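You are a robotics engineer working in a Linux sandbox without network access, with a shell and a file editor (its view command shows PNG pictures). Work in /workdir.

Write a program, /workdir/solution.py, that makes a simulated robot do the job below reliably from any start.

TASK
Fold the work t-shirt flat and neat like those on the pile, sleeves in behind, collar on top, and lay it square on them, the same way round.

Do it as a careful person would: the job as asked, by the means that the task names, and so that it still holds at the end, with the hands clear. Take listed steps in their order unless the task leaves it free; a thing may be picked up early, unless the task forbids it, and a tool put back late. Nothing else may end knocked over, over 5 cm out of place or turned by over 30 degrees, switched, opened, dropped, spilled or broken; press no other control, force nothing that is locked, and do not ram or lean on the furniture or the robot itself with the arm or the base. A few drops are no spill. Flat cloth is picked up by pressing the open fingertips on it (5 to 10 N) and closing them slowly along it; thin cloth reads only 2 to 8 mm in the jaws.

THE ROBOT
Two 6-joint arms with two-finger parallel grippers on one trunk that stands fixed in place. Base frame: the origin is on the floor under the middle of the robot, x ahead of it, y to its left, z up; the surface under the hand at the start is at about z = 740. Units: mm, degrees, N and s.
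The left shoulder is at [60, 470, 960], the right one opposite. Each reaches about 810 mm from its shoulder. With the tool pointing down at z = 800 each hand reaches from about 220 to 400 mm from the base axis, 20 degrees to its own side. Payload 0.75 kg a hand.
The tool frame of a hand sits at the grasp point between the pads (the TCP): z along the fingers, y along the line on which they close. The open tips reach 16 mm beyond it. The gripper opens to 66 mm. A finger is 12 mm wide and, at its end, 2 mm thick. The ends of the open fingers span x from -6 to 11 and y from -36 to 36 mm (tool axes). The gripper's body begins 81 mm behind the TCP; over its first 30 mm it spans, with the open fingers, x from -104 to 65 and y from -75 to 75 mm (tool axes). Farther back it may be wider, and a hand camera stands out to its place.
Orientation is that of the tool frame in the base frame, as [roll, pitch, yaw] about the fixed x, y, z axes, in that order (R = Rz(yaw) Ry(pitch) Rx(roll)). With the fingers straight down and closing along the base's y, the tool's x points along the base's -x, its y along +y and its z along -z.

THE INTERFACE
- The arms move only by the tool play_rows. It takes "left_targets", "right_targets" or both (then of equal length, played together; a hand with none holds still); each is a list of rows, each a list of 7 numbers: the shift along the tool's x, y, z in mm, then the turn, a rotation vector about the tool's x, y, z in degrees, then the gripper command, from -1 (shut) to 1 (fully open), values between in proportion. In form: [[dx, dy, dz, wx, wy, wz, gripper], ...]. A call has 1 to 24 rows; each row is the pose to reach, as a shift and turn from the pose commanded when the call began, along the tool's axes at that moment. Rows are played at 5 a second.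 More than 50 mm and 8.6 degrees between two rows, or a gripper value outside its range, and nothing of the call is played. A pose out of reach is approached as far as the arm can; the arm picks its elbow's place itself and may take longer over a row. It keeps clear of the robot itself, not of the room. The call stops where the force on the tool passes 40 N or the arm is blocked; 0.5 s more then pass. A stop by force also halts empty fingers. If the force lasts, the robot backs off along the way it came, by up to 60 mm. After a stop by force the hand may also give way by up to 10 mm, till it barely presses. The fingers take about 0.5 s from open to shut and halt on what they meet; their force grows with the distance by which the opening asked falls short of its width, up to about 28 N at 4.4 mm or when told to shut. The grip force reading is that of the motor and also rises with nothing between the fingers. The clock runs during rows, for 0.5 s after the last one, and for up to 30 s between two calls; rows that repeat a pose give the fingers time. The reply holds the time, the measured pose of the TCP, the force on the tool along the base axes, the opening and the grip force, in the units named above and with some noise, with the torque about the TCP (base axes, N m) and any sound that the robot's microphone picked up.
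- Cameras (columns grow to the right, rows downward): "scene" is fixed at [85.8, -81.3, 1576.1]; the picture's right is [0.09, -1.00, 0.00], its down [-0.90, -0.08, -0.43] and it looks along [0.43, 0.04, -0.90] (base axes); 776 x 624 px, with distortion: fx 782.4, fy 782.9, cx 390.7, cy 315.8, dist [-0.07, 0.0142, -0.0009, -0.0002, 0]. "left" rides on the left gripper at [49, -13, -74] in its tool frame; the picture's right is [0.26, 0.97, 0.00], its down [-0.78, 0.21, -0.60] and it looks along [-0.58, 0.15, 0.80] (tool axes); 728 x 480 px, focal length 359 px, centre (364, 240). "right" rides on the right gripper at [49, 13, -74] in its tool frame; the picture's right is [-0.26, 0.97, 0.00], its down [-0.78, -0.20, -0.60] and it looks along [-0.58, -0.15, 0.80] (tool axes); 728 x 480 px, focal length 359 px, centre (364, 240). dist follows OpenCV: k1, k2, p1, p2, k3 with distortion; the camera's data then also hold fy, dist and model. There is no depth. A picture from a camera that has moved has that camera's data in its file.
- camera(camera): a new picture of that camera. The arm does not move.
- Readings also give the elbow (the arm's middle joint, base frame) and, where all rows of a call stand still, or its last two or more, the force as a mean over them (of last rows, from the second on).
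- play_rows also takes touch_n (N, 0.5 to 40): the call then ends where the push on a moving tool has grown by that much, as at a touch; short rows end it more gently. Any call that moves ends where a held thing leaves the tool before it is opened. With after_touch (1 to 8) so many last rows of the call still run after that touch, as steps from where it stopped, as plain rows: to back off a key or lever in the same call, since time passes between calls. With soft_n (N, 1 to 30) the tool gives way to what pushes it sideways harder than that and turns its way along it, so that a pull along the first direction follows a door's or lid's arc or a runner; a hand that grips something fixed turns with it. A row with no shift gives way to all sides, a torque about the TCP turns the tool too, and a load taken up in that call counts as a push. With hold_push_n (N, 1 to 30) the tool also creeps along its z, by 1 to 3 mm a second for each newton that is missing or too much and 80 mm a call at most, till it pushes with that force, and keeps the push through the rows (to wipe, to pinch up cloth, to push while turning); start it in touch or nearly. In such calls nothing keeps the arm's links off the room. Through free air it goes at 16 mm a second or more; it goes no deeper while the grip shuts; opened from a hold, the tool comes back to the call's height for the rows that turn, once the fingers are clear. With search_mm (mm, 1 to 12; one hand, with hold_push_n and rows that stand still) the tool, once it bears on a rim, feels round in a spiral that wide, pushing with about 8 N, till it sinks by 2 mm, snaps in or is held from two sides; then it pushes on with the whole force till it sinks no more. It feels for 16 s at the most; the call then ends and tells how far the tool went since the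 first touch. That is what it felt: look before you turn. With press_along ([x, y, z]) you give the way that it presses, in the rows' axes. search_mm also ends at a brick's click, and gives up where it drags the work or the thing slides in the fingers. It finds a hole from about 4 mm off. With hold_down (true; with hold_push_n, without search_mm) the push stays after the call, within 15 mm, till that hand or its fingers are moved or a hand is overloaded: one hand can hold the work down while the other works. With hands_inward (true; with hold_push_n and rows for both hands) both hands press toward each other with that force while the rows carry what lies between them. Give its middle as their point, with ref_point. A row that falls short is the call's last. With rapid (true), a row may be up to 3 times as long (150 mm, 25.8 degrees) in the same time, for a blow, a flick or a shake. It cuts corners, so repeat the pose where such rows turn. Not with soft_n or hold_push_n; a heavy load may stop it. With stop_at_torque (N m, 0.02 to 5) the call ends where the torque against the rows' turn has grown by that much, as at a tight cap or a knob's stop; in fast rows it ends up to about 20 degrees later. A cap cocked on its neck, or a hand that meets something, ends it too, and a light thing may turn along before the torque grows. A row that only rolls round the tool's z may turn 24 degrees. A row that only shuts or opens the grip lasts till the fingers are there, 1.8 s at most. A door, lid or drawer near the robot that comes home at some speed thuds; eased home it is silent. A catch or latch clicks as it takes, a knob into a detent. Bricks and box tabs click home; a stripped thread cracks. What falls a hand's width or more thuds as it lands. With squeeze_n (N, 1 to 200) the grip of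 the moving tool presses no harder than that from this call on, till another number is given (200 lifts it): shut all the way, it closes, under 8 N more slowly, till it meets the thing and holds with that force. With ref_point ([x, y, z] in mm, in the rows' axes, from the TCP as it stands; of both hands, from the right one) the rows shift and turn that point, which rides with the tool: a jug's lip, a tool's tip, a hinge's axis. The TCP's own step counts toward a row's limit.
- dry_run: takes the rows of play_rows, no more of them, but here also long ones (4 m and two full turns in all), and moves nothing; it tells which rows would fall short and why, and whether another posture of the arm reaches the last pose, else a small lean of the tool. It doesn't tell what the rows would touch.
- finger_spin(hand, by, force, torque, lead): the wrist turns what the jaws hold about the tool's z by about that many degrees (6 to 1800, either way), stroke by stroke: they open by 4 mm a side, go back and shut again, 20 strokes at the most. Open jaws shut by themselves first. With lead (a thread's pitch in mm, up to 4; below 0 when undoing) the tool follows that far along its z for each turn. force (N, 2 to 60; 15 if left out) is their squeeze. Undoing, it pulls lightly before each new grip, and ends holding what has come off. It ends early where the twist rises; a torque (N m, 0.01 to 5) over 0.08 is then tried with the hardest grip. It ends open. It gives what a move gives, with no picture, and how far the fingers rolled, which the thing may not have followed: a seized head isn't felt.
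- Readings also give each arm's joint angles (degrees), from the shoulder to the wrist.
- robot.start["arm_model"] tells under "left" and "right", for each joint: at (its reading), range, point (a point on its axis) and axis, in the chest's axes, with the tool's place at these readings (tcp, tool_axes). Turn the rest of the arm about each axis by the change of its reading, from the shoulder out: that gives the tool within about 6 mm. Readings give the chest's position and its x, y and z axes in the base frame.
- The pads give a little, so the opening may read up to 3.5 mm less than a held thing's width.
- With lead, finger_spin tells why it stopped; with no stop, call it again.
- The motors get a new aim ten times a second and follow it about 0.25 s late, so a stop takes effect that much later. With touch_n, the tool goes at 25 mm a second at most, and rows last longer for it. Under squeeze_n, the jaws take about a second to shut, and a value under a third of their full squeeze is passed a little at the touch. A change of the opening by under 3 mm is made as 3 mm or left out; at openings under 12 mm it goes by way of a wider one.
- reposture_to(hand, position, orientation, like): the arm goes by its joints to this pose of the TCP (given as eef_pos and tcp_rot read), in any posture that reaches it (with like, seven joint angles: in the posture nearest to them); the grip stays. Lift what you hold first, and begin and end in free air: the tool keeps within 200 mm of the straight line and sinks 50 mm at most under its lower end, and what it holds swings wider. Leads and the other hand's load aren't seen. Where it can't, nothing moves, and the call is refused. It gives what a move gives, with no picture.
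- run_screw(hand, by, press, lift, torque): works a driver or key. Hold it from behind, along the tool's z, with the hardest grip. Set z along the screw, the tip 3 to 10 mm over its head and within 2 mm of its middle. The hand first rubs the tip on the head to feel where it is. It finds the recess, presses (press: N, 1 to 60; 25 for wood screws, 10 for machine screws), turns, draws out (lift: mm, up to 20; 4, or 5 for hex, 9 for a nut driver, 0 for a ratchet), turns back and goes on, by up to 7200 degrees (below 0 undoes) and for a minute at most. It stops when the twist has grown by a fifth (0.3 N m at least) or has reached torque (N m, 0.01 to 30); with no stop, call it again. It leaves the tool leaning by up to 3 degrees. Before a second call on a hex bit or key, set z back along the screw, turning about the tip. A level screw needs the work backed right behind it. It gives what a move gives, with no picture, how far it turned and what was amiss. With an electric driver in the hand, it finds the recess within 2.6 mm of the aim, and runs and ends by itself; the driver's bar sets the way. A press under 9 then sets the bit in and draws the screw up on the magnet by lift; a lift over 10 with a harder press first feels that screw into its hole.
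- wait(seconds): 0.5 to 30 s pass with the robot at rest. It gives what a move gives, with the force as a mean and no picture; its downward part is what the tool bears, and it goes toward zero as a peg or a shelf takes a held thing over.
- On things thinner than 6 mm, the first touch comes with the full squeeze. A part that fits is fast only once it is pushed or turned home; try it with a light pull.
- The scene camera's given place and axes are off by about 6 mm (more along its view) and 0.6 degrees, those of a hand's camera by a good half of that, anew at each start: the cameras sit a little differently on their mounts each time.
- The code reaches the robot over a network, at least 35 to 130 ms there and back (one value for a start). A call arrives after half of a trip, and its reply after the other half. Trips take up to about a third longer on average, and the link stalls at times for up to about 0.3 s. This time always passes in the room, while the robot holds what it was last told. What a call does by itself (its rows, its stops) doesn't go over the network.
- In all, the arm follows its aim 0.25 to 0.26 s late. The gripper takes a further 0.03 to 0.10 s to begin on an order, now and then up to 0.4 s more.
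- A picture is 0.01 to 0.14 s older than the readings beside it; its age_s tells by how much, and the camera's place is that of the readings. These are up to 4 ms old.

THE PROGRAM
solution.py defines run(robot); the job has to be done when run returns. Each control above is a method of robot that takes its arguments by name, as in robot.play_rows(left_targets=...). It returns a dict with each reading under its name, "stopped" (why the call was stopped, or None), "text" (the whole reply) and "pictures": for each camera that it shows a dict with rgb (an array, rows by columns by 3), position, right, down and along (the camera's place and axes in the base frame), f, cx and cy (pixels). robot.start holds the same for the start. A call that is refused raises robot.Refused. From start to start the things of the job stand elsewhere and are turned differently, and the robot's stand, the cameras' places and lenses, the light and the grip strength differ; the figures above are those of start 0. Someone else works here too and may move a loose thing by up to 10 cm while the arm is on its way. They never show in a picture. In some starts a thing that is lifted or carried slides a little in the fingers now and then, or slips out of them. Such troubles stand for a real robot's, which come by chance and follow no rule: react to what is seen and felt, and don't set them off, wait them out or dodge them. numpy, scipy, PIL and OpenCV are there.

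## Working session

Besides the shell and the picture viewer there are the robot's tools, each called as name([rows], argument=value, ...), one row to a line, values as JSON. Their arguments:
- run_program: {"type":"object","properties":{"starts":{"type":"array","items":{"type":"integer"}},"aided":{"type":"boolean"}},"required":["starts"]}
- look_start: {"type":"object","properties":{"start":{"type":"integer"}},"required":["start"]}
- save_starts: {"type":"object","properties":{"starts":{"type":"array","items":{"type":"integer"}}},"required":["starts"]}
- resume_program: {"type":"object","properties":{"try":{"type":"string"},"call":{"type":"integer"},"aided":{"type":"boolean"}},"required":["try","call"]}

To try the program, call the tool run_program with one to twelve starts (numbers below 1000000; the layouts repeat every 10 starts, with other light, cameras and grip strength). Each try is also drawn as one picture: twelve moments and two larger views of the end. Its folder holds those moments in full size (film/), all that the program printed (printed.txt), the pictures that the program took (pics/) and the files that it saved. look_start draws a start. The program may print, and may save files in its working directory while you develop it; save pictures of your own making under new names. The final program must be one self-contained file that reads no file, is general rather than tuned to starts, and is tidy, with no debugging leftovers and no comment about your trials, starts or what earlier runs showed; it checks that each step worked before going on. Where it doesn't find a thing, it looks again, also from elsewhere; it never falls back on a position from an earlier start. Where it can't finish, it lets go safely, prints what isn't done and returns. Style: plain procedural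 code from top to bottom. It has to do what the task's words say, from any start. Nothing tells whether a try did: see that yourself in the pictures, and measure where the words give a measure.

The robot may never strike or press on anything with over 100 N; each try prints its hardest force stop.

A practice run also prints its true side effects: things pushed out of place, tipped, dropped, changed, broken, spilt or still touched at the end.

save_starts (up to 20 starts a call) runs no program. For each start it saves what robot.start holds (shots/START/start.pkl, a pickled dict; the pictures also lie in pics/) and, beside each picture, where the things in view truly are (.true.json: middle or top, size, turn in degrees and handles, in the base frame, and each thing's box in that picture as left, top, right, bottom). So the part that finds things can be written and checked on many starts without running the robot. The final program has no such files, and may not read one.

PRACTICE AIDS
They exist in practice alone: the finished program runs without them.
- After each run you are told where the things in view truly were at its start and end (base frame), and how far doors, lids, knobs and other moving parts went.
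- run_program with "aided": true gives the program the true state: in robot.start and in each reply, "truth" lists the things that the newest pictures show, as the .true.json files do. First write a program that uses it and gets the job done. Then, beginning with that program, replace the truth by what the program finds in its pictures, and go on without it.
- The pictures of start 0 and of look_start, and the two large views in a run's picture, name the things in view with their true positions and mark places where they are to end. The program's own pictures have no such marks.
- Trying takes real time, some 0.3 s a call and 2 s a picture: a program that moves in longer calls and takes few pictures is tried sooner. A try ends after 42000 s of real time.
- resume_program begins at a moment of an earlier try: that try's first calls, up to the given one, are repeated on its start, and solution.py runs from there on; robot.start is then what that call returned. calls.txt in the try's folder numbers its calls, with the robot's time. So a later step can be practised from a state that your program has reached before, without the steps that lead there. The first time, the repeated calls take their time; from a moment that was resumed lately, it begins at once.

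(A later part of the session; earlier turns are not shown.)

run_program(starts=[0,1,3,4,5,6,8,9], aided=true)

```text
start 0: the program ran to its end; ended at 36 s after 14 calls; force stops 0; side effects: ts tee is still touched; picture: runs/004_start0/film.png
truly, at the start (base frame, mm): work t-shirt middle [479.0, -78.0, 782.0], its own corners (two of the hem, then the upper outer ends) [[448.0, -24.0, 742.0], [388.0, -80.0, 741.0], [519.0, -139.0, 741.0], [373.0, 32.0, 741.0]], the middle of its top edge [506.0, -73.0, 748.0], 13% lying open; folded work shirt middle [501.0, -427.0, 769.0], turned -69.0 degrees
truly, at the end (base frame, mm): work t-shirt middle [460.0, 248.0, 779.0], its own corners (two of the hem, then the upper outer ends) [[382.0, 244.0, 742.0], [367.0, 119.0, 741.0], [500.0, 88.0, 741.0], [415.0, 507.0, 906.0]], the middle of its top edge [450.0, 230.0, 742.0], 22% lying open; folded work shirt middle [501.0, -427.0, 769.0], turned -69.0 degrees; red wash basin middle [790.0, 570.0, 780.0], turned -84.0 degrees; folded work shirt middle [505.0, -438.0, 749.0], turned -71.0 degrees
 1.8
TRUTH scene {'top_z': 869, 'own_corners': [[448, -24, 742], [388, -80, 741], [519, -139, 741], [373, 32, 741]], 'lies_open': 0.13, 'neck': [506, -73, 748]}
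t6.6 l cmd [373.  32. 950.] err [1.5 1.6 1.5] rot [-0.   0.2  0.5] F [-5.7, 7.2, -2.3] w 65.9 0.1 j [54, 40, 0, 50, 0, 90, 0] 
   real 1.9
t8.2 l cmd [384.  21. 775.] err [ 2.5 -4.2  6.4] rot [-0.6 -0.3  0. ] F [-0.1, -0.1, 0.9] w 65.9 0.0 j [54, 54, 0, 58, 0, 68, 0] 
   real 4.2
t10.1 l cmd [384.  21. 730.] err [ 4.1 -5.6 30.9] rot [-1.2 -0.9 -0.1] F [2.4, -3.2, 2.8] w 65.9 0.0 j [54, 55, 0, 58, 0, 65, 0] stopped in row 4 (left hand): the force on the tool changed by as much
   real 36.5
t23.7 l cmd [388.  15. 761.] err [ 5.2 -2.6  0. ] rot [-0.7 -0.5  0.3] F [-1.0, 1.8, 8.9] w 6.2 13.9 j [54, 56, 0, 58, 0, 64, 0] 
   real 418.4
t26.7 l cmd [ 385.  161. 1335.] err [   0.6 -139.4 -501.2] rot [37.8 34.1 -9.6] F [0.6, 0.2, -3.4] w 5.0 28.1 j [54, 50, 0, 53, 0, 78, 0] 
t26.7 r cmd [ 330. -330. 1000.] err [-10.9 -20.8   7.4] rot [ 0.2  6.9 -4.2] F [0.3, -0.3, 1.4] w 65.9 0.1 j [25, -45, 0, 158, -7, 3, 10] 
   real 93.8
t29.2 l cmd [ 380.  250. 1620.] err [ 156.7 -337.2 -540.8] rot [ 37.4  33.9 -10. ] F [-4.5, 7.9, -1.8] w 5.0 27.5 j [51, 41, 0, 51, -17, 14, 11] 
t29.2 r cmd [ 330. -330. 1000.] err [-11.  -20.5   7.2] rot [ 0.1  6.8 -4.1] F [-0.6, 0.0, 1.8] w 65.9 0.0 j [25, -45, 0, 158, -7, 3, 11] 
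   real 74.8
t30.8 l cmd [ 380.  250. 1620.] err [ 157.  -337.8 -540. ] rot [ 37.3  33.6 -10.1] F [-5.1, 8.7, -1.4] w 5.0 28.1 j [51, 41, 0, 51, -17, 14, 11] 
   real 40.9
TRUTH scene {'top_z': 1097, 'own_corners': [[443, -18, 742], [388, -80, 742], [519, -138, 741], [547, -90, 1059]], 'lies_open': 0.11, 'neck': [495, -57, 763]}
TRUTH right {'top_z': 1097, 'own_corners': [[443, -18, 742], [388, -80, 742], [519, -138, 741], [547, -90, 1059]], 'lies_open': 0.11, 'neck': [495, -57, 763]}
t36.3 l cmd [ 400.  600. 1100.] err [  31.3  -96.4 -196.2] rot [ 35.1  34.2 -10.8] F [6.6, -1.1, -1.9] w 5.0 27.6 j [10, 32, 0, 87, -30, 100, 25] 
t36.3 r cmd [ 330. -330. 1100.] err [ -1.4 -19.2   1.7] rot [ 0.3  7.6 -3.8] F [-2.3, 1.2, -4.3] w 65.9 0.0 j [22, -33, 0, 118, 4, 62, -2] 
   real 112.7
TRUTH scene {'top_z': 916, 'own_corners': [[382, 244, 742], [367, 119, 742], [500, 88, 741], [415, 507, 906]], 'lies_open': 0.22, 'neck': [450, 230, 742]}
TRUTH right {'top_z': 916, 'own_corners': [[382, 244, 742], [367, 119, 741], [500, 88, 741], [415, 507, 906]], 'lies_open': 0.22, 'neck': [450, 230, 742]}
wall 1798925128.4053469

start 1: the program ran to its end; ended at 30 s after 14 calls; force stops 0; side effects: ts tee is still touched; picture: runs/004_start1/film.png
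truly, at the start (base frame, mm): work t-shirt middle [374.0, 172.0, 782.0], its own corners (two of the hem, then the upper outer ends) [[331.0, 218.0, 742.0], [286.0, 149.0, 741.0], [427.0, 123.0, 741.0], [245.0, 254.0, 741.0]], the middle of its top edge [399.0, 183.0, 748.0], 13% lying open; folded work shirt middle [399.0, -268.0, 769.0], turned -80.0 degrees; folded work shirt middle [404.0, -267.0, 749.0], turned -83.0 degrees
truly, at the end (base frame, mm): work t-shirt middle [269.0, 534.0, 790.0], its own corners (two of the hem, then the upper outer ends) [[215.0, 552.0, 742.0], [212.0, 363.0, 742.0], [352.0, 395.0, 741.0], [176.0, 774.0, 972.0]], the middle of its top edge [247.0, 533.0, 742.0], 23% lying open; folded work shirt middle [399.0, -268.0, 769.0], turned -80.0 degrees; folded work shirt middle [404.0, -267.0, 749.0], turned -83.0 degrees
 {'top_z': 869, 'own_corners': [[331, 218, 742], [286, 149, 741], [427, 123, 741], [245, 254, 741]], 'lies_open': 0.13, 'neck': [399, 183, 748]}
t6.3 l cmd [245. 254. 950.] err [-1.4  4.2 -2. ] rot [ 0.9 -0.1  0.6] F [-2.0, 3.3, -0.8] w 66.0 0.0 j [50, -10, 0, 123, -1, 68, 1] 
   real 1.7
t7.8 l cmd [258. 246. 775.] err [ 3.1 -2.8  5. ] rot [-0.  -0.6 -0.3] F [0.5, -0.9, 1.4] w 66.0 0.0 j [49, 16, 0, 131, -1, 32, 0] 
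   real 8.5
t9.7 l cmd [258. 246. 730.] err [ 4.8 -2.8 29.5] rot [-0.3 -0.9 -0.2] F [-1.0, 0.2, 5.2] w 66.0 0.0 j [48, 20, 0, 132, -1, 28, 0] stopped in row 4 (left hand): the force on the tool changed by as much
   real 45.6
t17.6 l cmd [263. 243. 760.] err [ 2.5 -1.6  1. ] rot [-0.2 -0.5 -0.2] F [-0.1, 1.1, 8.9] w 7.6 7.5 j [48, 20, 0, 131, -2, 28, 1] 
   real 224.6
t20.2 l cmd [ 335.  247. 1322.] err [-7.650e+01 -2.000e-01 -4.794e+02] rot [23.6 24.7 -8.9] F [-0.4, -0.3, -3.3] w 6.0 4.5 j [49, 6, 0, 129, 0, 46, 0] 
t20.2 r cmd [ 330. -330. 1000.] err [-11.5 -22.1   6.5] rot [ 0.7  8.  -5.1] F [-0.4, -0.4, 2.2] w 66.0 0.1 j [25, -45, 0, 158, -14, 4, 19] 
   real 71.9
t22.6 l cmd [ 380.  250. 1620.] err [ -19.8  -86.  -627.2] rot [44.8 51.  -9.5] F [2.4, -3.8, -0.1] w 5.8 4.3 j [46, -9, 0, 132, -13, 1, 11] 
t22.6 r cmd [ 330. -330. 1000.] err [-11.  -21.4   6.2] rot [ 0.9  8.  -5. ] F [-0.1, -0.4, 1.2] w 66.0 0.0 j [25, -45, 0, 158, -14, 4, 19] 
   real 75.4
t24.1 l cmd [ 380.  250. 1620.] err [ -19.8  -86.  -627.2] rot [44.8 51.  -9.5] F [3.9, -4.5, -0.3] w 5.8 4.0 j [46, -9, 0, 132, -13, 1, 11] 
   real 46.4
TRUTH scene {'top_z': 1006, 'own_corners': [[351, 231, 747], [286, 149, 742], [427, 123, 741], [352, 160, 975]], 'lies_open': 0.13, 'neck': [395, 181, 746]}
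TRUTH right {'top_z': 1006, 'own_corners': [[351, 231, 747], [286, 149, 742], [427, 123, 741], [352, 160, 975]], 'lies_open': 0.13, 'neck': [395, 181, 746]}
t29.9 l cmd [ 400.  600. 1100.] err [-210.4  166.7 -140.8] rot [ 42.6  50.2 -10. ] F [-3.8, -2.3, 0.4] w 5.8 4.0 j [-33, 6, 0, 128, -65, 81, 10] 
t29.9 r cmd [ 330. -330. 1100.] err [ -2.6 -20.9   0.7] rot [ 0.7  8.5 -4.2] F [-2.8, -1.3, -3.7] w 66.0 0.1 j [21, -33, 0, 118, 5, 62, -2] 
   real 157.9
TRUTH scene {'top_z': 975, 'own_corners': [[215, 552, 742], [212, 363, 742], [352, 395, 741], [176, 773, 972]], 'lies_open': 0.23, 'neck': [247, 533, 742]}
TRUTH right {'top_z': 975, 'own_corners': [[215, 552, 742], [212, 363, 742], [352, 395, 741], [176, 774, 972]], 'lies_open': 0.23, 'neck': [247, 533, 742]}
wall 1798925007.8502436

start 3: the program ran to its end; ended at 35 s after 14 calls; force stops 0; side effects: ts tee is still touched; picture: runs/004_start3/film.png
truly, at the start (base frame, mm): work t-shirt middle [439.0, -140.0, 782.0], its own corners (two of the hem, then the upper outer ends) [[433.0, -77.0, 742.0], [355.0, -103.0, 741.0], [450.0, -211.0, 741.0], [388.0, 5.0, 741.0]], the middle of its top edge [466.0, -146.0, 748.0], 13% lying open; folded work shirt middle [491.0, -438.0, 769.0], turned -102.0 degrees; folded work shirt middle [493.0, -444.0, 749.0], turned -105.0 degrees
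truly, at the end (base frame, mm): work t-shirt middle [406.0, 457.0, 807.0], its own corners (two of the hem, then the upper outer ends) [[358.0, 380.0, 764.0], [474.0, 265.0, 742.0], [427.0, 237.0, 741.0], [374.0, 599.0, 1079.0]], the middle of its top edge [339.0, 473.0, 773.0], 23% lying open; folded work shirt middle [491.0, -438.0, 769.0], turned -102.0 degrees; folded work shirt middle [493.0, -444.0, 749.0], turned -105.0 degrees
-24, -28, 0, 109, 1, 99, -1] 
   real 1.7
TRUTH scene {'top_z': 869, 'own_corners': [[433, -77, 742], [355, -103, 741], [450, -211, 741], [388, 5, 741]], 'lies_open': 0.13, 'neck': [466, -146, 748]}
t6.8 l cmd [388.   5. 950.] err [2.3 2.  3.9] rot [-0.  -0.1  0.5] F [-6.4, 8.6, -2.0] w 66.1 0.1 j [54, 48, 0, 34, 0, 95, 0] 
   real 2.0
t8.5 l cmd [393. -10. 775.] err [ 3.3 -2.8  6.6] rot [-0.5 -0.2  0.3] F [0.6, 0.6, 2.0] w 66.1 0.0 j [55, 62, 0, 40, 0, 77, 0] 
   real 0.9
t10.7 l cmd [393. -10. 730.] err [ 4.7 -4.3 28. ] rot [-1.  -0.7  0.3] F [-0.9, 1.2, 2.2] w 65.8 0.1 j [55, 64, 0, 41, 0, 74, 0] stopped in row 5 (left hand): the force on the tool changed by as much
   real 34.2
t19.1 l cmd [398. -14. 758.] err [ 6.2 -3.3 -0.5] rot [-1.1 -0.8  0.3] F [0.1, 1.8, 8.9] w 6.4 9.7 j [55, 65, 0, 39, 0, 73, 0] 
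   real 223.4
t24.6 l cmd [ 389.  150. 1334.] err [ -6.6   5.2 -18.6] rot [-0.1  0.8 -0.4] F [3.2, -4.2, 5.1] w 6.1 8.3 j [44, 1, 0, 51, 0, 79, 0] 
t24.6 r cmd [ 330. -330. 1000.] err [ 2.6 -3.   3. ] rot [ 0.2 -0.1 -0.3] F [0.5, -1.7, 2.5] w 66.1 0.2 j [26, -37, 0, 160, -5, -14, 4] 
   real 175.2
t27.2 l cmd [ 380.  250. 1620.] err [ -8.4  12.  -18.4] rot [-0.1  0.9 -0.5] F [-3.0, 1.1, -6.5] w 6.1 8.1 j [33, -9, 0, 50, 5, 16, -3] 
t27.2 r cmd [ 330. -330. 1000.] err [ 2.6 -3.   3. ] rot [ 0.2 -0.1 -0.3] F [0.2, -0.8, 2.8] w 66.1 0.2 j [26, -37, 0, 160, -5, -14, 4] 
   real 69.3
t28.8 l cmd [ 380.  250. 1620.] err [ -9.1  13.3 -16.6] rot [-0.3  0.4 -0.1] F [-1.5, 1.2, -4.7] w 6.1 8.3 j [33, -9, 0, 50, 4, 15, -3] 
   real 40.4
TRUTH scene {'top_z': 1632, 'own_corners': [[358, 246, 1117], [443, 314, 897], [404, 240, 970], [379, 259, 1591]], 'lies_open': 0.1, 'neck': [341, 191, 1286]}
TRUTH right {'top_z': 1632, 'own_corners': [[356, 255, 1117], [448, 322, 898], [401, 245, 969], [379, 259, 1591]], 'lies_open': 0.1, 'neck': [335, 199, 1286]}
t34.8 l cmd [ 400.  600. 1100.] err [ -7.3   5.  -17.2] rot [-1.6 -0.4 -0.1] F [0.9, 0.5, 1.1] w 4.9 27.8 j [-23, 0, 0, 86, 2, 95, -2] 
t34.8 r cmd [ 330. -330. 1100.] err [ 0.4 -2.4 -0.2] rot [-0.1 -0.1 -0.1] F [-2.6, -2.9, -2.7] w 66.1 0.0 j [27, -35, 0, 123, 0, 53, -1] 
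   real 150.0
TRUTH scene {'top_z': 1090, 'own_corners': [[358, 380, 764], [474, 265, 742], [427, 237, 741], [374, 599, 1079]], 'lies_open': 0.24, 'neck': [339, 474, 774]}
TRUTH right {'top_z': 1090, 'own_corners': [[358, 380, 764], [474, 265, 742], [427, 237, 741], [374, 599, 1079]], 'lies_open': 0.23, 'neck': [339, 473, 773]}
wall 1798925048.851911

start 4: the program ran to its end; ended at 33 s after 14 calls; force stops 0; side effects: ts tee is still touched; picture: runs/004_start4/film.png
truly, at the start (base frame, mm): work t-shirt middle [444.0, 129.0, 782.0], its own corners (two of the hem, then the upper outer ends) [[434.0, 191.0, 742.0], [358.0, 159.0, 741.0], [460.0, 59.0, 741.0], [382.0, 270.0, 741.0]], the middle of its top edge [471.0, 125.0, 748.0], 13% lying open; folded work shirt middle [452.0, -245.0, 769.0], turned -80.0 degrees; folded work shirt middle [457.0, -244.0, 749.0], turned -82.0 degrees
truly, at the end (base frame, mm): work t-shirt middle [424.0, 423.0, 814.0], its own corners (two of the hem, then the upper outer ends) [[375.0, 364.0, 742.0], [425.0, 103.0, 742.0], [412.0, 266.0, 741.0], [383.0, 592.0, 1089.0]], the middle of its top edge [406.0, 533.0, 743.0], 24% lying open; folded work shirt middle [452.0, -245.0, 769.0], turned -80.0 degrees; folded work shirt middle [457.0, -244.0, 749.0], turned -82.0 degrees
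w 65.9 0.0 j [-24, -29, 0, 111, 1, 99, -1] 
   real 1.8
TRUTH scene {'top_z': 869, 'own_corners': [[434, 191, 742], [358, 159, 741], [460, 59, 741], [382, 270, 741]], 'lies_open': 0.13, 'neck': [471, 125, 748]}
t5.2 l cmd [382. 270. 950.] err [-3.3  1.8  0.6] rot [-0.2  0.6  0.5] F [-3.8, 2.8, -1.3] w 65.9 0.0 j [32, 7, 0, 103, 0, 71, 0] 
   real 1.4
t6.8 l cmd [388. 256. 775.] err [ 3.7 -3.   4.7] rot [-0.7 -0.4  0.4] F [0.1, -0.3, 2.1] w 65.9 0.1 j [33, 27, 0, 110, 1, 42, 0] 
   real 9.4
t8.7 l cmd [388. 256. 730.] err [ 3.9 -3.2 26.9] rot [-0.8 -0.3  0.3] F [1.2, 0.8, 4.4] w 65.9 0.0 j [33, 30, 0, 110, 1, 39, 0] stopped in row 4 (left hand): the force on the tool changed by as much
   real 45.0
t17.4 l cmd [392. 253. 757.] err [ 3.5  2.3 -1.5] rot [ 0.  -0.5  0.6] F [-2.2, 3.5, 9.7] w 5.4 6.1 j [32, 31, 0, 110, 0, 38, 0] 
   real 236.1
t22.8 l cmd [ 386.  252. 1320.] err [ -2.5  -2.6 -15.5] rot [1.1 1.3 0.3] F [0.2, -0.1, -4.9] w 5.4 5.4 j [35, 1, 0, 45, -1, 100, 1] 
t22.8 r cmd [ 330. -330. 1000.] err [-1.7  0.5  0.1] rot [ 1.3  0.3 -0.1] F [0.3, 0.6, 2.2] w 65.9 0.1 j [27, -37, 0, 161, -2, -14, 3] 
   real 159.1
t25.7 l cmd [ 380.  250. 1620.] err [-4.2 -0.6 -9.6] rot [0.6 0.7 0.5] F [-2.6, 2.9, -8.7] w 5.4 5.1 j [36, -5, 0, 42, -4, 19, 3] 
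t25.7 r cmd [ 330. -330. 1000.] err [-1.7  0.5  0.1] rot [ 1.3  0.3 -0.1] F [1.3, -0.7, 2.6] w 65.9 0.0 j [27, -37, 0, 161, -2, -14, 3] 
   real 71.8
t27.3 l cmd [ 380.  250. 1620.] err [-5.2 -1.6 -8.9] rot [0.4 0.6 0. ] F [-4.4, 1.5, -9.1] w 5.4 6.1 j [36, -5, 0, 42, -3, 19, 2] 
   real 25.6
TRUTH scene {'top_z': 1643, 'own_corners': [[381, 248, 1134], [413, 168, 912], [398, 266, 972], [380, 253, 1606]], 'lies_open': 0.08, 'neck': [319, 255, 1297]}
TRUTH right {'top_z': 1643, 'own_corners': [[381, 248, 1134], [413, 171, 911], [398, 268, 972], [380, 253, 1606]], 'lies_open': 0.08, 'neck': [319, 255, 1297]}
t32.8 l cmd [ 400.  600. 1100.] err [-4.8 -2.8 -4.5] rot [-0.8 -0.6 -0.1] F [1.3, 0.7, 1.5] w 5.4 5.5 j [-21, 0, 0, 83, 1, 96, 0] 
t32.8 r cmd [ 330. -330. 1100.] err [-5.6  0.4 -7. ] rot [0.7 0.6 0.8] F [-1.2, -0.8, -2.2] w 65.9 0.2 j [27, -36, 0, 124, 2, 52, -1] 
   real 120.5
TRUTH scene {'top_z': 1101, 'own_corners': [[375, 364, 742], [425, 103, 742], [412, 266, 741], [383, 592, 1090]], 'lies_open': 0.24, 'neck': [407, 533, 742]}
TRUTH right {'top_z': 1101, 'own_corners': [[375, 364, 742], [425, 103, 742], [412, 266, 741], [383, 592, 1089]], 'lies_open': 0.24, 'neck': [406, 533, 743]}
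wall 1798925037.6450074

start 5: the program ran to its end; ended at 33 s after 14 calls; force stops 0; side effects: ts tee is still touched; picture: runs/004_start5/film.png
truly, at the start (base frame, mm): work t-shirt middle [418.0, -7.0, 782.0], its own corners (two of the hem, then the upper outer ends) [[408.0, 55.0, 742.0], [332.0, 23.0, 741.0], [435.0, -77.0, 741.0], [355.0, 133.0, 741.0]], the middle of its top edge [445.0, -11.0, 748.0], 13% lying open; folded work shirt middle [385.0, -465.0, 769.0], turned -87.0 degrees; folded work shirt middle [390.0, -471.0, 749.0], turned -90.0 degrees
truly, at the end (base frame, mm): work t-shirt middle [421.0, 453.0, 815.0], its own corners (two of the hem, then the upper outer ends) [[522.0, 421.0, 742.0], [420.0, 248.0, 742.0], [461.0, 214.0, 742.0], [372.0, 594.0, 1083.0]], the middle of its top edge [332.0, 491.0, 769.0], 20% lying open; folded work shirt middle [385.0, -465.0, 769.0], turned -87.0 degrees; folded work shirt middle [390.0, -471.0, 749.0], turned -90.0 degrees
6.1 0.1 j [-24, -28, 0, 110, 1, 99, -1] 
   real 1.8
TRUTH scene {'top_z': 869, 'own_corners': [[408, 55, 742], [332, 23, 741], [435, -77, 741], [355, 133, 741]], 'lies_open': 0.13, 'neck': [445, -11, 748]}
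t6.2 l cmd [355. 133. 950.] err [-2.   3.8  0.9] rot [-0.3  0.5  0.8] F [-3.8, 4.7, -1.8] w 66.1 0.0 j [48, 19, 0, 86, 1, 76, 0] 
   real 2.0
t7.8 l cmd [361. 119. 775.] err [ 3.8 -1.7  6.5] rot [-0.7 -0.1  0.7] F [0.5, -1.0, 1.7] w 66.1 0.0 j [49, 37, 0, 91, 0, 52, 0] 
   real 1.4
t9.7 l cmd [361. 119. 730.] err [ 4.4 -4.4 28.6] rot [-1.  -0.6  0.4] F [0.0, -0.7, 2.7] w 66.1 0.1 j [49, 40, 0, 91, 0, 48, 0] stopped in row 4 (left hand): the force on the tool changed by as much
   real 40.4
t17.5 l cmd [366. 115. 759.] err [5.8 1.1 0.6] rot [-0.5 -0.5  0.3] F [-1.0, 2.4, 8.6] w 6.1 7.5 j [49, 40, 0, 91, 0, 48, 0] 
   real 184.1
t22.9 l cmd [ 377.  197. 1321.] err [ -5.3  -3.5 -13.2] rot [ 0.4  1.1 -0.6] F [2.4, -3.1, 3.2] w 4.9 23.2 j [42, 2, 0, 45, 0, 94, 0] 
t22.9 r cmd [ 330. -330. 1000.] err [0.9 2.6 1.9] rot [ 0.5 -0.3  0.1] F [-0.4, -0.1, 2.7] w 66.1 0.1 j [28, -37, 0, 161, 2, -14, -1] 
   real 161.8
t25.8 l cmd [ 380.  250. 1620.] err [ -3.8   0.7 -12. ] rot [ 0.4  1.2 -0.2] F [-4.0, 1.3, -9.6] w 4.9 23.5 j [35, -5, 0, 44, -1, 19, 1] 
t25.8 r cmd [ 330. -330. 1000.] err [0.9 2.5 1.9] rot [ 0.5 -0.3  0.1] F [0.0, 0.2, 2.1] w 66.1 0.2 j [28, -37, 0, 161, 2, -14, -1] 
   real 87.9
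t27.4 l cmd [ 380.  250. 1620.] err [ -3.7   0.8 -10.7] rot [ 0.2  1.  -0.2] F [-3.3, 3.0, -9.7] w 4.9 22.8 j [35, -5, 0, 43, -1, 19, 1] 
   real 43.6
TRUTH scene {'top_z': 1647, 'own_corners': [[459, 140, 1149], [427, 292, 916], [368, 181, 994], [384, 237, 1598]], 'lies_open': 0.1, 'neck': [311, 275, 1316]}
TRUTH right {'top_z': 1647, 'own_corners': [[458, 139, 1149], [428, 292, 916], [370, 182, 994], [384, 237, 1598]], 'lies_open': 0.1, 'neck': [312, 274, 1316]}
t32.9 l cmd [ 400.  600. 1100.] err [-4.4 -2.1 -8.1] rot [-1.2 -0.2 -0.2] F [-0.4, 0.6, 2.3] w 4.7 22.7 j [-22, 0, 0, 84, 1, 96, -1] 
t32.9 r cmd [ 330. -330. 1100.] err [-3.2  1.1 -2.6] rot [0.4 0.3 0.2] F [-2.6, -0.8, -2.8] w 66.1 0.1 j [28, -36, 0, 123, 1, 52, 0] 
   real 133.1
TRUTH scene {'top_z': 1103, 'own_corners': [[522, 421, 742], [420, 248, 742], [461, 214, 742], [372, 594, 1083]], 'lies_open': 0.21, 'neck': [332, 491, 769]}
TRUTH right {'top_z': 1103, 'own_corners': [[522, 421, 742], [420, 248, 742], [461, 214, 742], [372, 594, 1083]], 'lies_open': 0.2, 'neck': [332, 491, 769]}
wall 1798925004.6174552

start 6: the program ran to its end; ended at 34 s after 14 calls; force stops 0; side effects: ts tee is still touched; picture: runs/004_start6/film.png
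truly, at the start (base frame, mm): work t-shirt middle [414.0, -26.0, 782.0], its own corners (two of the hem, then the upper outer ends) [[418.0, 37.0, 742.0], [336.0, 22.0, 741.0], [415.0, -99.0, 741.0], [384.0, 124.0, 741.0]], the middle of its top edge [440.0, -36.0, 746.0], 13% lying open; folded work shirt middle [403.0, -433.0, 769.0], turned -98.0 degrees; folded work shirt middle [407.0, -444.0, 749.0], turned -101.0 degrees
truly, at the end (base frame, mm): work t-shirt middle [427.0, 443.0, 819.0], its own corners (two of the hem, then the upper outer ends) [[371.0, 428.0, 750.0], [335.0, 162.0, 742.0], [472.0, 326.0, 741.0], [386.0, 600.0, 1082.0]], the middle of its top edge [361.0, 592.0, 750.0], 22% lying open; folded work shirt middle [403.0, -433.0, 769.0], turned -98.0 degrees; folded work shirt middle [407.0, -444.0, 749.0], turned -101.0 degrees
0 0.1 j [-23, -28, 0, 110, 1, 99, 0] 
   real 1.8
TRUTH scene {'top_z': 869, 'own_corners': [[418, 37, 742], [336, 22, 741], [415, -99, 741], [384, 124, 741]], 'lies_open': 0.13, 'neck': [440, -36, 746]}
t6.3 l cmd [384. 124. 950.] err [-2.8  4.   0.3] rot [-0.3  0.4  0.6] F [-4.6, 5.3, -1.8] w 66.0 0.0 j [47, 24, 0, 78, 0, 78, 0] 
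   real 1.7
t7.9 l cmd [387. 109. 775.] err [ 3.2 -1.9  7. ] rot [-0.7 -0.4  0.3] F [0.7, -1.7, 1.8] w 66.0 0.1 j [48, 40, 0, 84, 0, 55, 0] 
   real 3.5
t9.9 l cmd [387. 109. 730.] err [ 3.  -2.2 26.5] rot [-0.7 -0.2  0.1] F [0.1, 0.4, 3.0] w 66.0 0.1 j [48, 43, 0, 84, 0, 52, 0] stopped in row 4 (left hand): the force on the tool changed by as much
   real 48.6
t18.3 l cmd [390. 107. 756.] err [-2.9 -5.   0. ] rot [-0.4 -0.3 -0.1] F [-4.2, 1.9, 10.1] w 4.2 33.2 j [48, 43, 0, 84, 0, 52, 0] 
   real 206.0
t23.8 l cmd [ 383.  194. 1334.] err [  1.9   3.3 -15. ] rot [ 0.8  1.  -0.1] F [1.1, -1.6, -0.8] w 4.2 33.0 j [40, 1, 0, 46, 0, 89, -1] 
t23.8 r cmd [ 330. -330. 1000.] err [-0.9  2.5 -0.2] rot [0.2 0.  0.1] F [-0.6, 0.3, 1.1] w 66.0 0.1 j [28, -37, 0, 161, 4, -14, -3] 
   real 157.6
t26.6 l cmd [ 380.  250. 1620.] err [  0.2   7.2 -11. ] rot [ 0.4  0.8 -0. ] F [-2.1, 2.0, -8.9] w 4.2 33.1 j [33, -5, 0, 43, 4, 19, -2] 
t26.6 r cmd [ 330. -330. 1000.] err [-0.9  2.4 -0.3] rot [0.2 0.  0.1] F [-0.1, 0.7, 1.6] w 66.0 0.2 j [28, -37, 0, 161, 4, -14, -3] 
   real 75.5
t28.2 l cmd [ 380.  250. 1620.] err [ 0.1  7.8 -9. ] rot [0.1 0.5 0.1] F [-5.0, 1.7, -10.0] w 4.2 32.8 j [33, -5, 0, 43, 4, 19, -2] 
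   real 38.5
TRUTH scene {'top_z': 1637, 'own_corners': [[374, 265, 1139], [358, 179, 913], [448, 295, 979], [395, 248, 1600]], 'lies_open': 0.09, 'neck': [319, 276, 1300]}
TRUTH right {'top_z': 1637, 'own_corners': [[374, 266, 1139], [357, 181, 913], [448, 294, 979], [395, 248, 1600]], 'lies_open': 0.09, 'neck': [320, 277, 1300]}
t34.0 l cmd [ 400.  600. 1100.] err [ 1.7  5.5 -8.4] rot [-1.3 -0.6 -0.2] F [0.1, 0.8, 2.1] w 4.0 33.2 j [-22, 2, 0, 82, 1, 96, -2] 
t34.0 r cmd [ 330. -330. 1100.] err [-4.6  0.6 -7.2] rot [0.2 0.5 0.3] F [-3.5, -0.8, -3.9] w 66.0 0.0 j [28, -36, 0, 124, 0, 52, 0] 
   real 143.2
TRUTH scene {'top_z': 1098, 'own_corners': [[371, 428, 750], [335, 162, 742], [472, 326, 741], [386, 600, 1083]], 'lies_open': 0.22, 'neck': [361, 592, 750]}
TRUTH right {'top_z': 1098, 'own_corners': [[371, 428, 750], [335, 162, 742], [472, 326, 741], [386, 600, 1082]], 'lies_open': 0.22, 'neck': [361, 592, 750]}
wall 1798925028.8531544

start 8: the program ran to its end; ended at 29 s after 14 calls; force stops 0; side effects: ts tee is still touched; picture: runs/004_start8/film.png
truly, at the start (base frame, mm): work t-shirt middle [394.0, -4.0, 782.0], its own corners (two of the hem, then the upper outer ends) [[388.0, 59.0, 742.0], [310.0, 31.0, 741.0], [407.0, -75.0, 741.0], [340.0, 140.0, 741.0]], the middle of its top edge [421.0, -9.0, 748.0], 13% lying open; folded work shirt middle [411.0, -416.0, 769.0], turned -78.0 degrees; folded work shirt middle [416.0, -417.0, 749.0], turned -81.0 degrees
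truly, at the end (base frame, mm): work t-shirt middle [450.0, 455.0, 814.0], its own corners (two of the hem, then the upper outer ends) [[410.0, 418.0, 747.0], [465.0, 251.0, 748.0], [416.0, 206.0, 741.0], [377.0, 597.0, 1071.0]], the middle of its top edge [374.0, 511.0, 749.0], 20% lying open; folded work shirt middle [411.0, -416.0, 769.0], turned -78.0 degrees; folded work shirt middle [416.0, -417.0, 749.0], turned -81.0 degrees; red wash basin middle [690.0, 620.0, 780.0], turned -84.0 degrees
j [-24, -29, 0, 110, 1, 99, -1] 
   real 1.7
TRUTH scene {'top_z': 869, 'own_corners': [[388, 59, 742], [310, 31, 741], [407, -75, 741], [340, 140, 741]], 'lies_open': 0.13, 'neck': [421, -9, 748]}
t5.8 l cmd [340. 140. 950.] err [-1.4  0.8  0.4] rot [-0.1  0.2  0.5] F [-3.2, 4.5, -1.7] w 65.9 0.1 j [50, 17, 0, 89, 0, 75, 0] 
   real 1.6
t7.4 l cmd [345. 126. 775.] err [ 3.  -2.8  7.5] rot [-0.5 -0.3  0.6] F [0.3, -1.0, 1.9] w 65.9 0.0 j [50, 34, 0, 95, 0, 50, 0] 
   real 0.9
t9.5 l cmd [345. 126. 730.] err [ 4.2 -3.4 27.6] rot [-0.6 -0.7  0.3] F [-0.1, -1.2, 3.8] w 65.9 0.1 j [50, 38, 0, 96, 0, 46, 0] stopped in row 4 (left hand): the force on the tool changed by as much
   real 34.3
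t12.9 l cmd [350. 122. 758.] err [ 3.2 -1.4 -0.3] rot [-0.8 -0.3  0.6] F [-1.3, 3.3, 8.2] w 4.7 33.2 j [50, 38, 0, 95, 0, 45, 0] 
   real 88.1
t18.3 l cmd [ 369.  199. 1320.] err [ -1.3  -0.  -14.4] rot [ 0.5  1.2 -0.1] F [2.1, -2.3, 0.4] w 4.7 32.8 j [41, 2, 0, 44, 0, 96, 0] 
t18.3 r cmd [ 330. -330. 1000.] err [-0.2  1.1  1.1] rot [ 0.8  0.2 -0.3] F [0.0, -0.4, 3.6] w 65.9 0.1 j [28, -37, 0, 161, 1, -14, 0] 
   real 156.8
t21.3 l cmd [ 380.  250. 1620.] err [ -1.2   5.5 -11.7] rot [ 0.3  1.4 -0.1] F [-3.4, 1.9, -9.7] w 4.7 32.7 j [34, -5, 0, 44, 1, 19, 0] 
t21.3 r cmd [ 330. -330. 1000.] err [-0.2  1.1  1.1] rot [ 0.8  0.2 -0.3] F [1.2, -0.3, 2.8] w 65.9 0.1 j [28, -37, 0, 161, 1, -14, 0] 
   real 92.4
t22.8 l cmd [ 380.  250. 1620.] err [-1.4  6.1 -9.9] rot [0.1 1.1 0.1] F [-4.3, 1.7, -9.6] w 4.7 33.0 j [34, -5, 0, 43, 1, 19, 0] 
   real 46.9
TRUTH scene {'top_z': 1654, 'own_corners': [[371, 273, 1153], [459, 294, 930], [353, 195, 1001], [391, 247, 1608]], 'lies_open': 0.09, 'neck': [365, 330, 1325]}
TRUTH right {'top_z': 1654, 'own_corners': [[371, 271, 1153], [457, 298, 930], [357, 190, 1001], [391, 247, 1608]], 'lies_open': 0.09, 'neck': [360, 327, 1324]}
t28.4 l cmd [ 400.  600. 1100.] err [ -3.3   1.8 -11.3] rot [-1.4 -0.1 -0. ] F [0.4, -0.4, 2.1] w 4.3 33.0 j [-22, 1, 0, 83, 1, 96, -1] 
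t28.4 r cmd [ 330. -330. 1100.] err [-3.2 -2.4 -4.4] rot [-0.   0.4  0.2] F [-1.1, -1.9, -1.8] w 65.9 0.1 j [27, -36, 0, 124, 1, 53, -1] 
   real 142.8
TRUTH scene {'top_z': 1096, 'own_corners': [[410, 418, 747], [465, 251, 748], [416, 206, 741], [377, 597, 1071]], 'lies_open': 0.2, 'neck': [374, 512, 750]}
TRUTH right {'top_z': 1096, 'own_corners': [[410, 418, 747], [465, 251, 748], [416, 206, 741], [377, 597, 1071]], 'lies_open': 0.2, 'neck': [374, 511, 749]}
wall 1798924915.925884

start 9: the program ran to its end; ended at 34 s after 14 calls; force stops 0; side effects: ts tee is still touched; picture: runs/004_start9/film.png
truly, at the start (base frame, mm): work t-shirt middle [478.0, 14.0, 782.0], its own corners (two of the hem, then the upper outer ends) [[463.0, 75.0, 742.0], [390.0, 38.0, 741.0], [499.0, -55.0, 741.0], [406.0, 150.0, 741.0]], the middle of its top edge [505.0, 12.0, 748.0], 13% lying open; folded work shirt middle [455.0, -424.0, 769.0], turned -100.0 degrees; folded work shirt middle [458.0, -433.0, 749.0], turned -103.0 degrees
truly, at the end (base frame, mm): work t-shirt middle [416.0, 429.0, 814.0], its own corners (two of the hem, then the upper outer ends) [[407.0, 340.0, 777.0], [500.0, 164.0, 742.0], [372.0, 215.0, 747.0], [380.0, 597.0, 1093.0]], the middle of its top edge [349.0, 501.0, 752.0], 23% lying open; folded work shirt middle [455.0, -424.0, 769.0], turned -100.0 degrees; folded work shirt middle [458.0, -433.0, 749.0], turned -103.0 degrees
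 [-25, -30, 0, 112, 1, 99, -2] 
   real 1.6
TRUTH scene {'top_z': 869, 'own_corners': [[463, 75, 742], [390, 38, 741], [499, -55, 741], [406, 150, 741]], 'lies_open': 0.13, 'neck': [505, 12, 748]}
t6.1 l cmd [406. 150. 950.] err [-0.5  1.1  3. ] rot [0.1 0.1 0.4] F [-4.8, 4.3, -1.3] w 65.9 0.0 j [43, 24, 0, 77, 0, 79, 0] 
   real 1.8
t7.7 l cmd [413. 136. 775.] err [ 6.6 -1.7  5.9] rot [-0.4 -0.3  0.4] F [0.5, -0.6, 2.1] w 65.9 0.1 j [43, 41, 0, 83, 0, 56, 0] 
   real 1.0
t9.7 l cmd [413. 136. 730.] err [ 5.9 -2.  29. ] rot [-0.5 -0.4  0.3] F [0.3, -0.9, 2.5] w 65.9 0.1 j [43, 43, 0, 84, 0, 53, 0] stopped in row 4 (left hand): the force on the tool changed by as much
   real 44.6
t17.9 l cmd [419. 134. 759.] err [ 5.9 -0.4  0.2] rot [-0.6 -1.1  0.3] F [-2.0, 3.1, 9.3] w 6.2 7.1 j [43, 43, 0, 83, 0, 52, 0] 
   real 214.4
t23.3 l cmd [ 397.  206. 1335.] err [ -8.   -0.8 -17.3] rot [ 1.   1.3 -0.1] F [0.2, -0.7, -4.1] w 6.1 5.9 j [39, 1, 0, 46, -1, 89, 1] 
t23.3 r cmd [ 330. -330. 1000.] err [-5.5 -1.8 -0.4] rot [ 0.7  0.  -0.2] F [-0.9, 0.6, 2.5] w 65.9 0.1 j [28, -39, 0, 162, 3, -14, -2] 
   real 164.3
t26.2 l cmd [ 380.  250. 1620.] err [-10.5   4.7 -13.5] rot [ 0.2  0.8 -0.4] F [-3.4, 2.3, -7.5] w 6.1 5.9 j [35, -8, 0, 47, -1, 18, 1] 
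t26.2 r cmd [ 330. -330. 1000.] err [-5.4 -1.8 -0.8] rot [ 1.1  0.1 -0.6] F [-0.2, -0.2, 2.6] w 65.9 0.1 j [28, -38, 0, 162, 5, -14, -3] 
   real 74.3
t27.8 l cmd [ 380.  250. 1620.] err [-10.2   4.9 -12. ] rot [0.2 0.2 0. ] F [-2.3, 2.4, -7.5] w 6.1 5.7 j [35, -7, 0, 47, -1, 17, 1] 
   real 39.8
TRUTH scene {'top_z': 1637, 'own_corners': [[372, 198, 1134], [438, 185, 912], [356, 237, 969], [366, 249, 1598]], 'lies_open': 0.08, 'neck': [337, 319, 1299]}
TRUTH right {'top_z': 1637, 'own_corners': [[371, 195, 1134], [441, 188, 912], [355, 234, 969], [366, 249, 1598]], 'lies_open': 0.08, 'neck': [338, 319, 1299]}
t33.7 l cmd [ 400.  600. 1100.] err [ -8.6  -1.6 -10.9] rot [-1.5 -0.5 -0.1] F [0.1, 0.4, 1.7] w 4.6 26.1 j [-22, 0, 0, 85, 2, 96, -1] 
t33.7 r cmd [ 330. -330. 1100.] err [-8.1 -2.1 -9.5] rot [ 0.5  0.5 -0.4] F [-2.4, -1.3, -3.1] w 65.9 0.1 j [28, -37, 0, 125, 0, 52, 1] 
   real 143.9
TRUTH scene {'top_z': 1099, 'own_corners': [[407, 340, 777], [500, 164, 742], [372, 215, 747], [380, 597, 1093]], 'lies_open': 0.23, 'neck': [349, 501, 752]}
TRUTH right {'top_z': 1099, 'own_corners': [[407, 340, 777], [500, 164, 742], [372, 215, 747], [380, 597, 1093]], 'lies_open': 0.23, 'neck': [349, 501, 752]}
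wall 1798925040.886797
```

```bash
cd /workdir; grep -H wall runs/*/printed.txt
```

```text
runs/004_start0/printed.txt:wall 1798924335.3170133
runs/004_start0/printed.txt:wall 1798925128.4053469
runs/004_start1/printed.txt:wall 1798924355.9409041
runs/004_start1/printed.txt:wall 1798925007.8502436
runs/004_start3/printed.txt:wall 1798924337.1912596
runs/004_start3/printed.txt:wall 1798925048.851911
runs/004_start4/printed.txt:wall 1798924356.6346307
runs/004_start4/printed.txt:wall 1798925037.6450074
runs/004_start5/printed.txt:wall 1798924337.2264707
runs/004_start5/printed.txt:wall 1798925004.6174552
runs/004_start6/printed.txt:wall 1798924337.33961
runs/004_start6/printed.txt:wall 1798925028.8531544
runs/004_start8/printed.txt:wall 1798924337.0501082
runs/004_start8/printed.txt:wall 1798924915.925884
runs/004_start9/printed.txt:wall 1798924336.7987978
runs/004_start9/printed.txt:wall 1798925040.886797
```

```bash
cd /workdir
grep -A1 "falls\|short" runs/004_start0/printed.txt | head; ls runs/004_start6/pics; python3 -c "
import cv2, numpy as np, glob
rows=[]
for s in (4,6,8):
    f=sorted(glob.glob(f'runs/004_start{s}/pics/*.png'))[-4:]
    rows.append(np.hstack([cv2.resize(m,(int(m.shape[1]*340/m.shape[0]),340),interpolation=cv2.INTER_AREA) for m in map(cv2.imread,f)]))
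cv2.imwrite('pics/m.png',np.vstack(rows))
"
```

```text
000_left.json
000_left.png
000_right.json
000_right.png
000_scene.json
000_scene.png
002_scene.json
002_scene.png
013_scene.json
013_scene.png
014_right.json
014_right.png
017_scene.json
017_scene.png
018_right.json
018_right.png
```

View /workdir/pics/m.png

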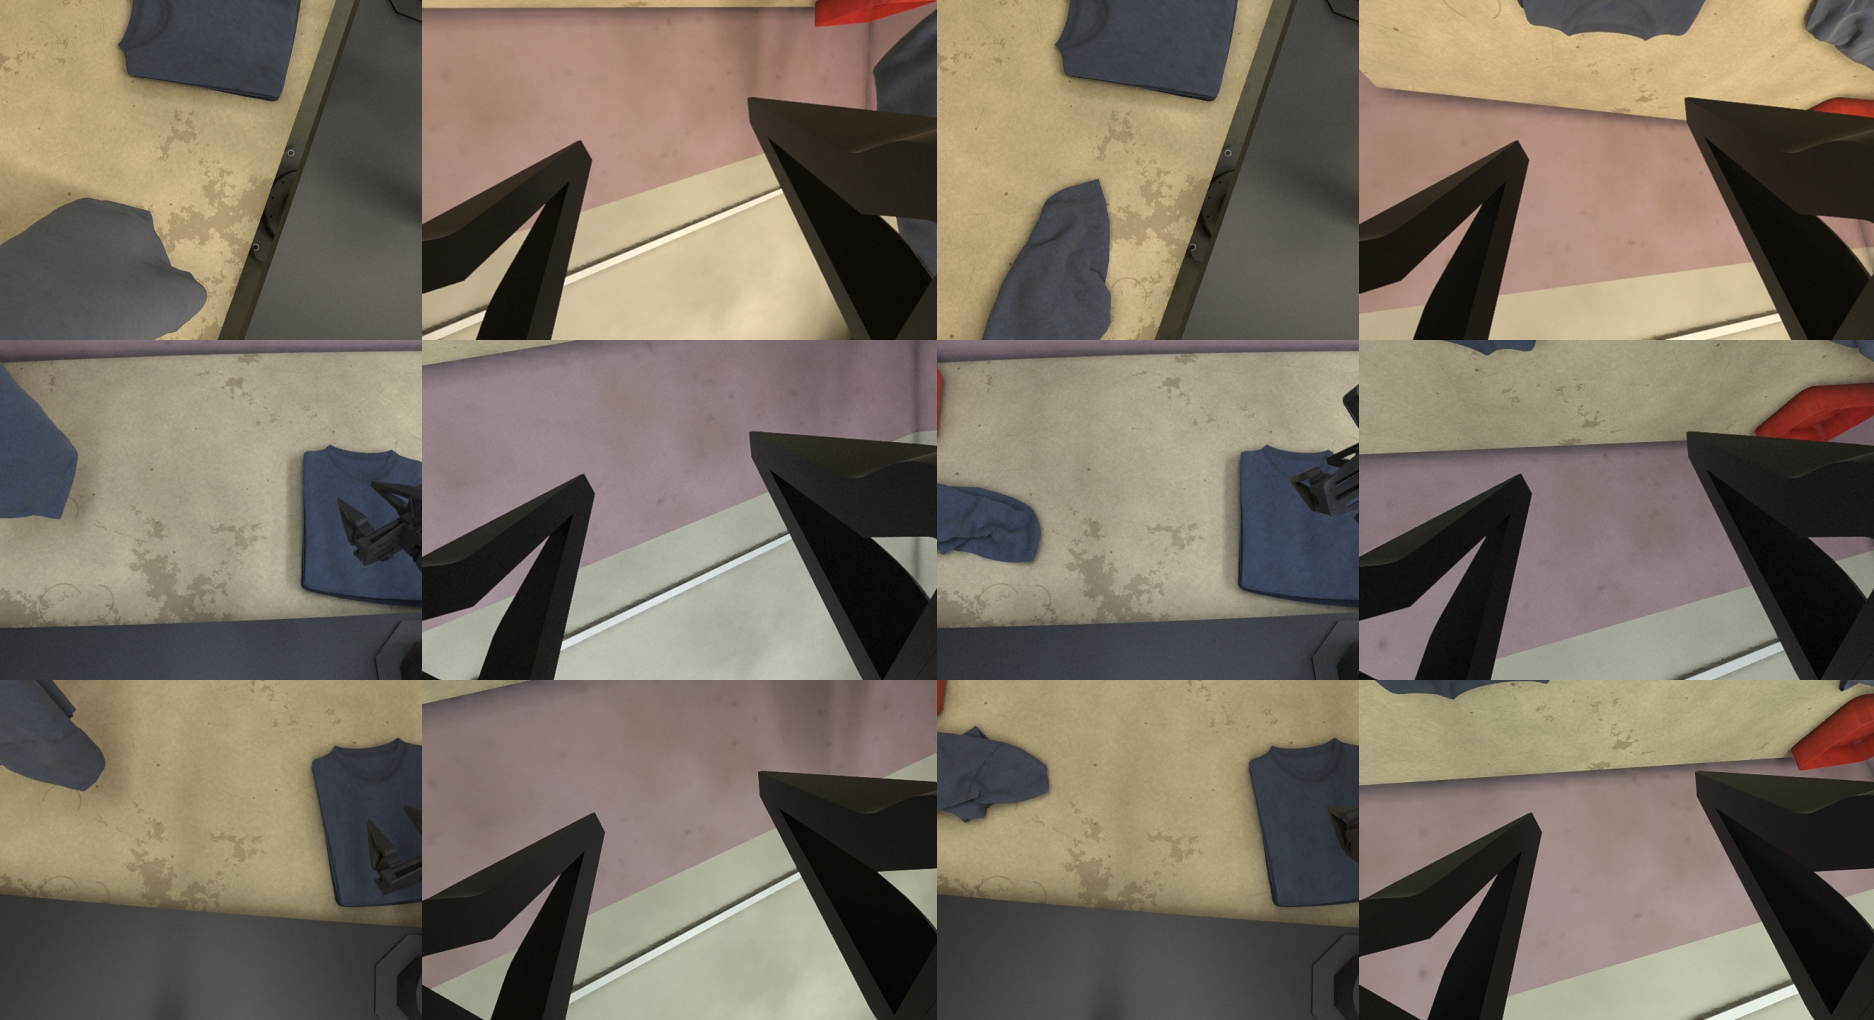

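```bash
cd /workdir; python3 -c "
import cv2, numpy as np, glob
d='runs/003_start6/pics/'
f=['003_left','015_left','017_left','024_left']
m=[cv2.imread(d+x+'.png') for x in f]
cv2.imwrite('pics/m.png',np.vstack([np.hstack(m[:2]),np.hstack(m[2:])]))
"
```

```text
(no output)
```

View /workdir/pics/m.png

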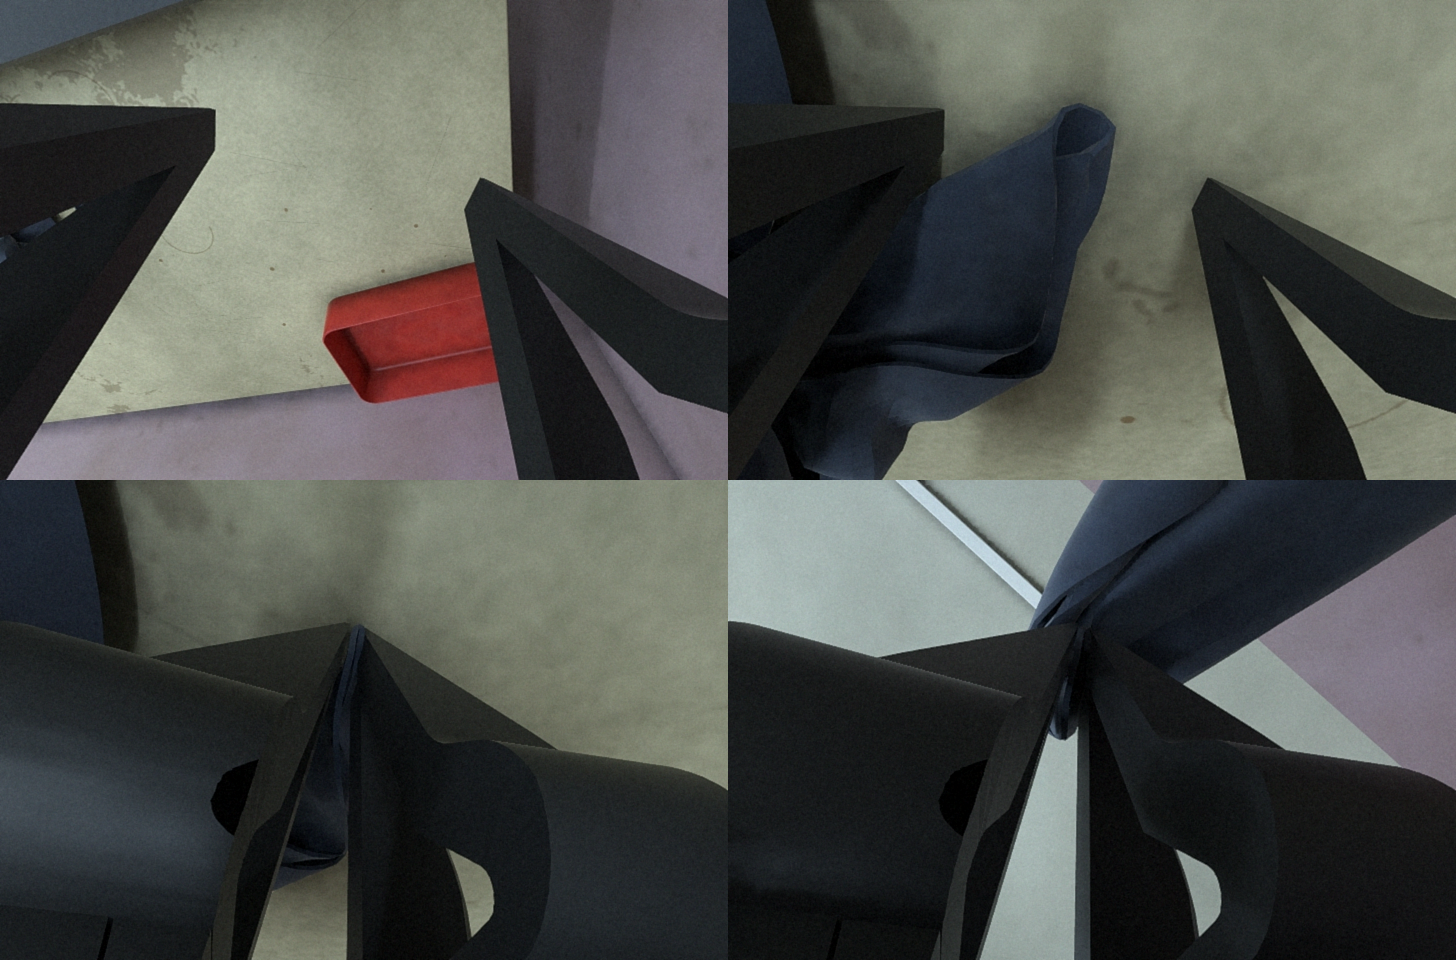

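run_program(starts=[6,9], aided=true)

```text
start 6: the program ran to its end; ended at 57 s after 22 calls; force stops 0; side effects: ts tee is still touched; picture: runs/005_start6/film.png
truly, at the start (base frame, mm): work t-shirt middle [414.0, -26.0, 782.0], its own corners (two of the hem, then the upper outer ends) [[418.0, 37.0, 742.0], [336.0, 22.0, 741.0], [415.0, -99.0, 741.0], [384.0, 124.0, 741.0]], the middle of its top edge [440.0, -36.0, 746.0], 13% lying open; folded work shirt middle [403.0, -433.0, 769.0], turned -98.0 degrees; folded work shirt middle [407.0, -444.0, 749.0], turned -101.0 degrees
truly, at the end (base frame, mm): work t-shirt middle [357.0, 237.0, 751.0], its own corners (two of the hem, then the upper outer ends) [[419.0, 127.0, 742.0], [225.0, 19.0, 745.0], [512.0, 48.0, 745.0], [237.0, 547.0, 791.0]], the middle of its top edge [534.0, 394.0, 742.0], 52% lying open

start 9: the program ran to its end; ended at 68 s after 22 calls; force stops 0; side effects: ts tee is still touched; picture: runs/005_start9/film.png
truly, at the start (base frame, mm): work t-shirt middle [478.0, 14.0, 782.0], its own corners (two of the hem, then the upper outer ends) [[463.0, 75.0, 742.0], [390.0, 38.0, 741.0], [499.0, -55.0, 741.0], [406.0, 150.0, 741.0]], the middle of its top edge [505.0, 12.0, 748.0], 13% lying open; folded work shirt middle [455.0, -424.0, 769.0], turned -100.0 degrees; folded work shirt middle [458.0, -433.0, 749.0], turned -103.0 degrees
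truly, at the end (base frame, mm): work t-shirt middle [399.0, 314.0, 756.0], its own corners (two of the hem, then the upper outer ends) [[377.0, 164.0, 766.0], [323.0, 52.0, 755.0], [471.0, 185.0, 741.0], [236.0, 545.0, 782.0]], the middle of its top edge [540.0, 456.0, 751.0], 43% lying open
```

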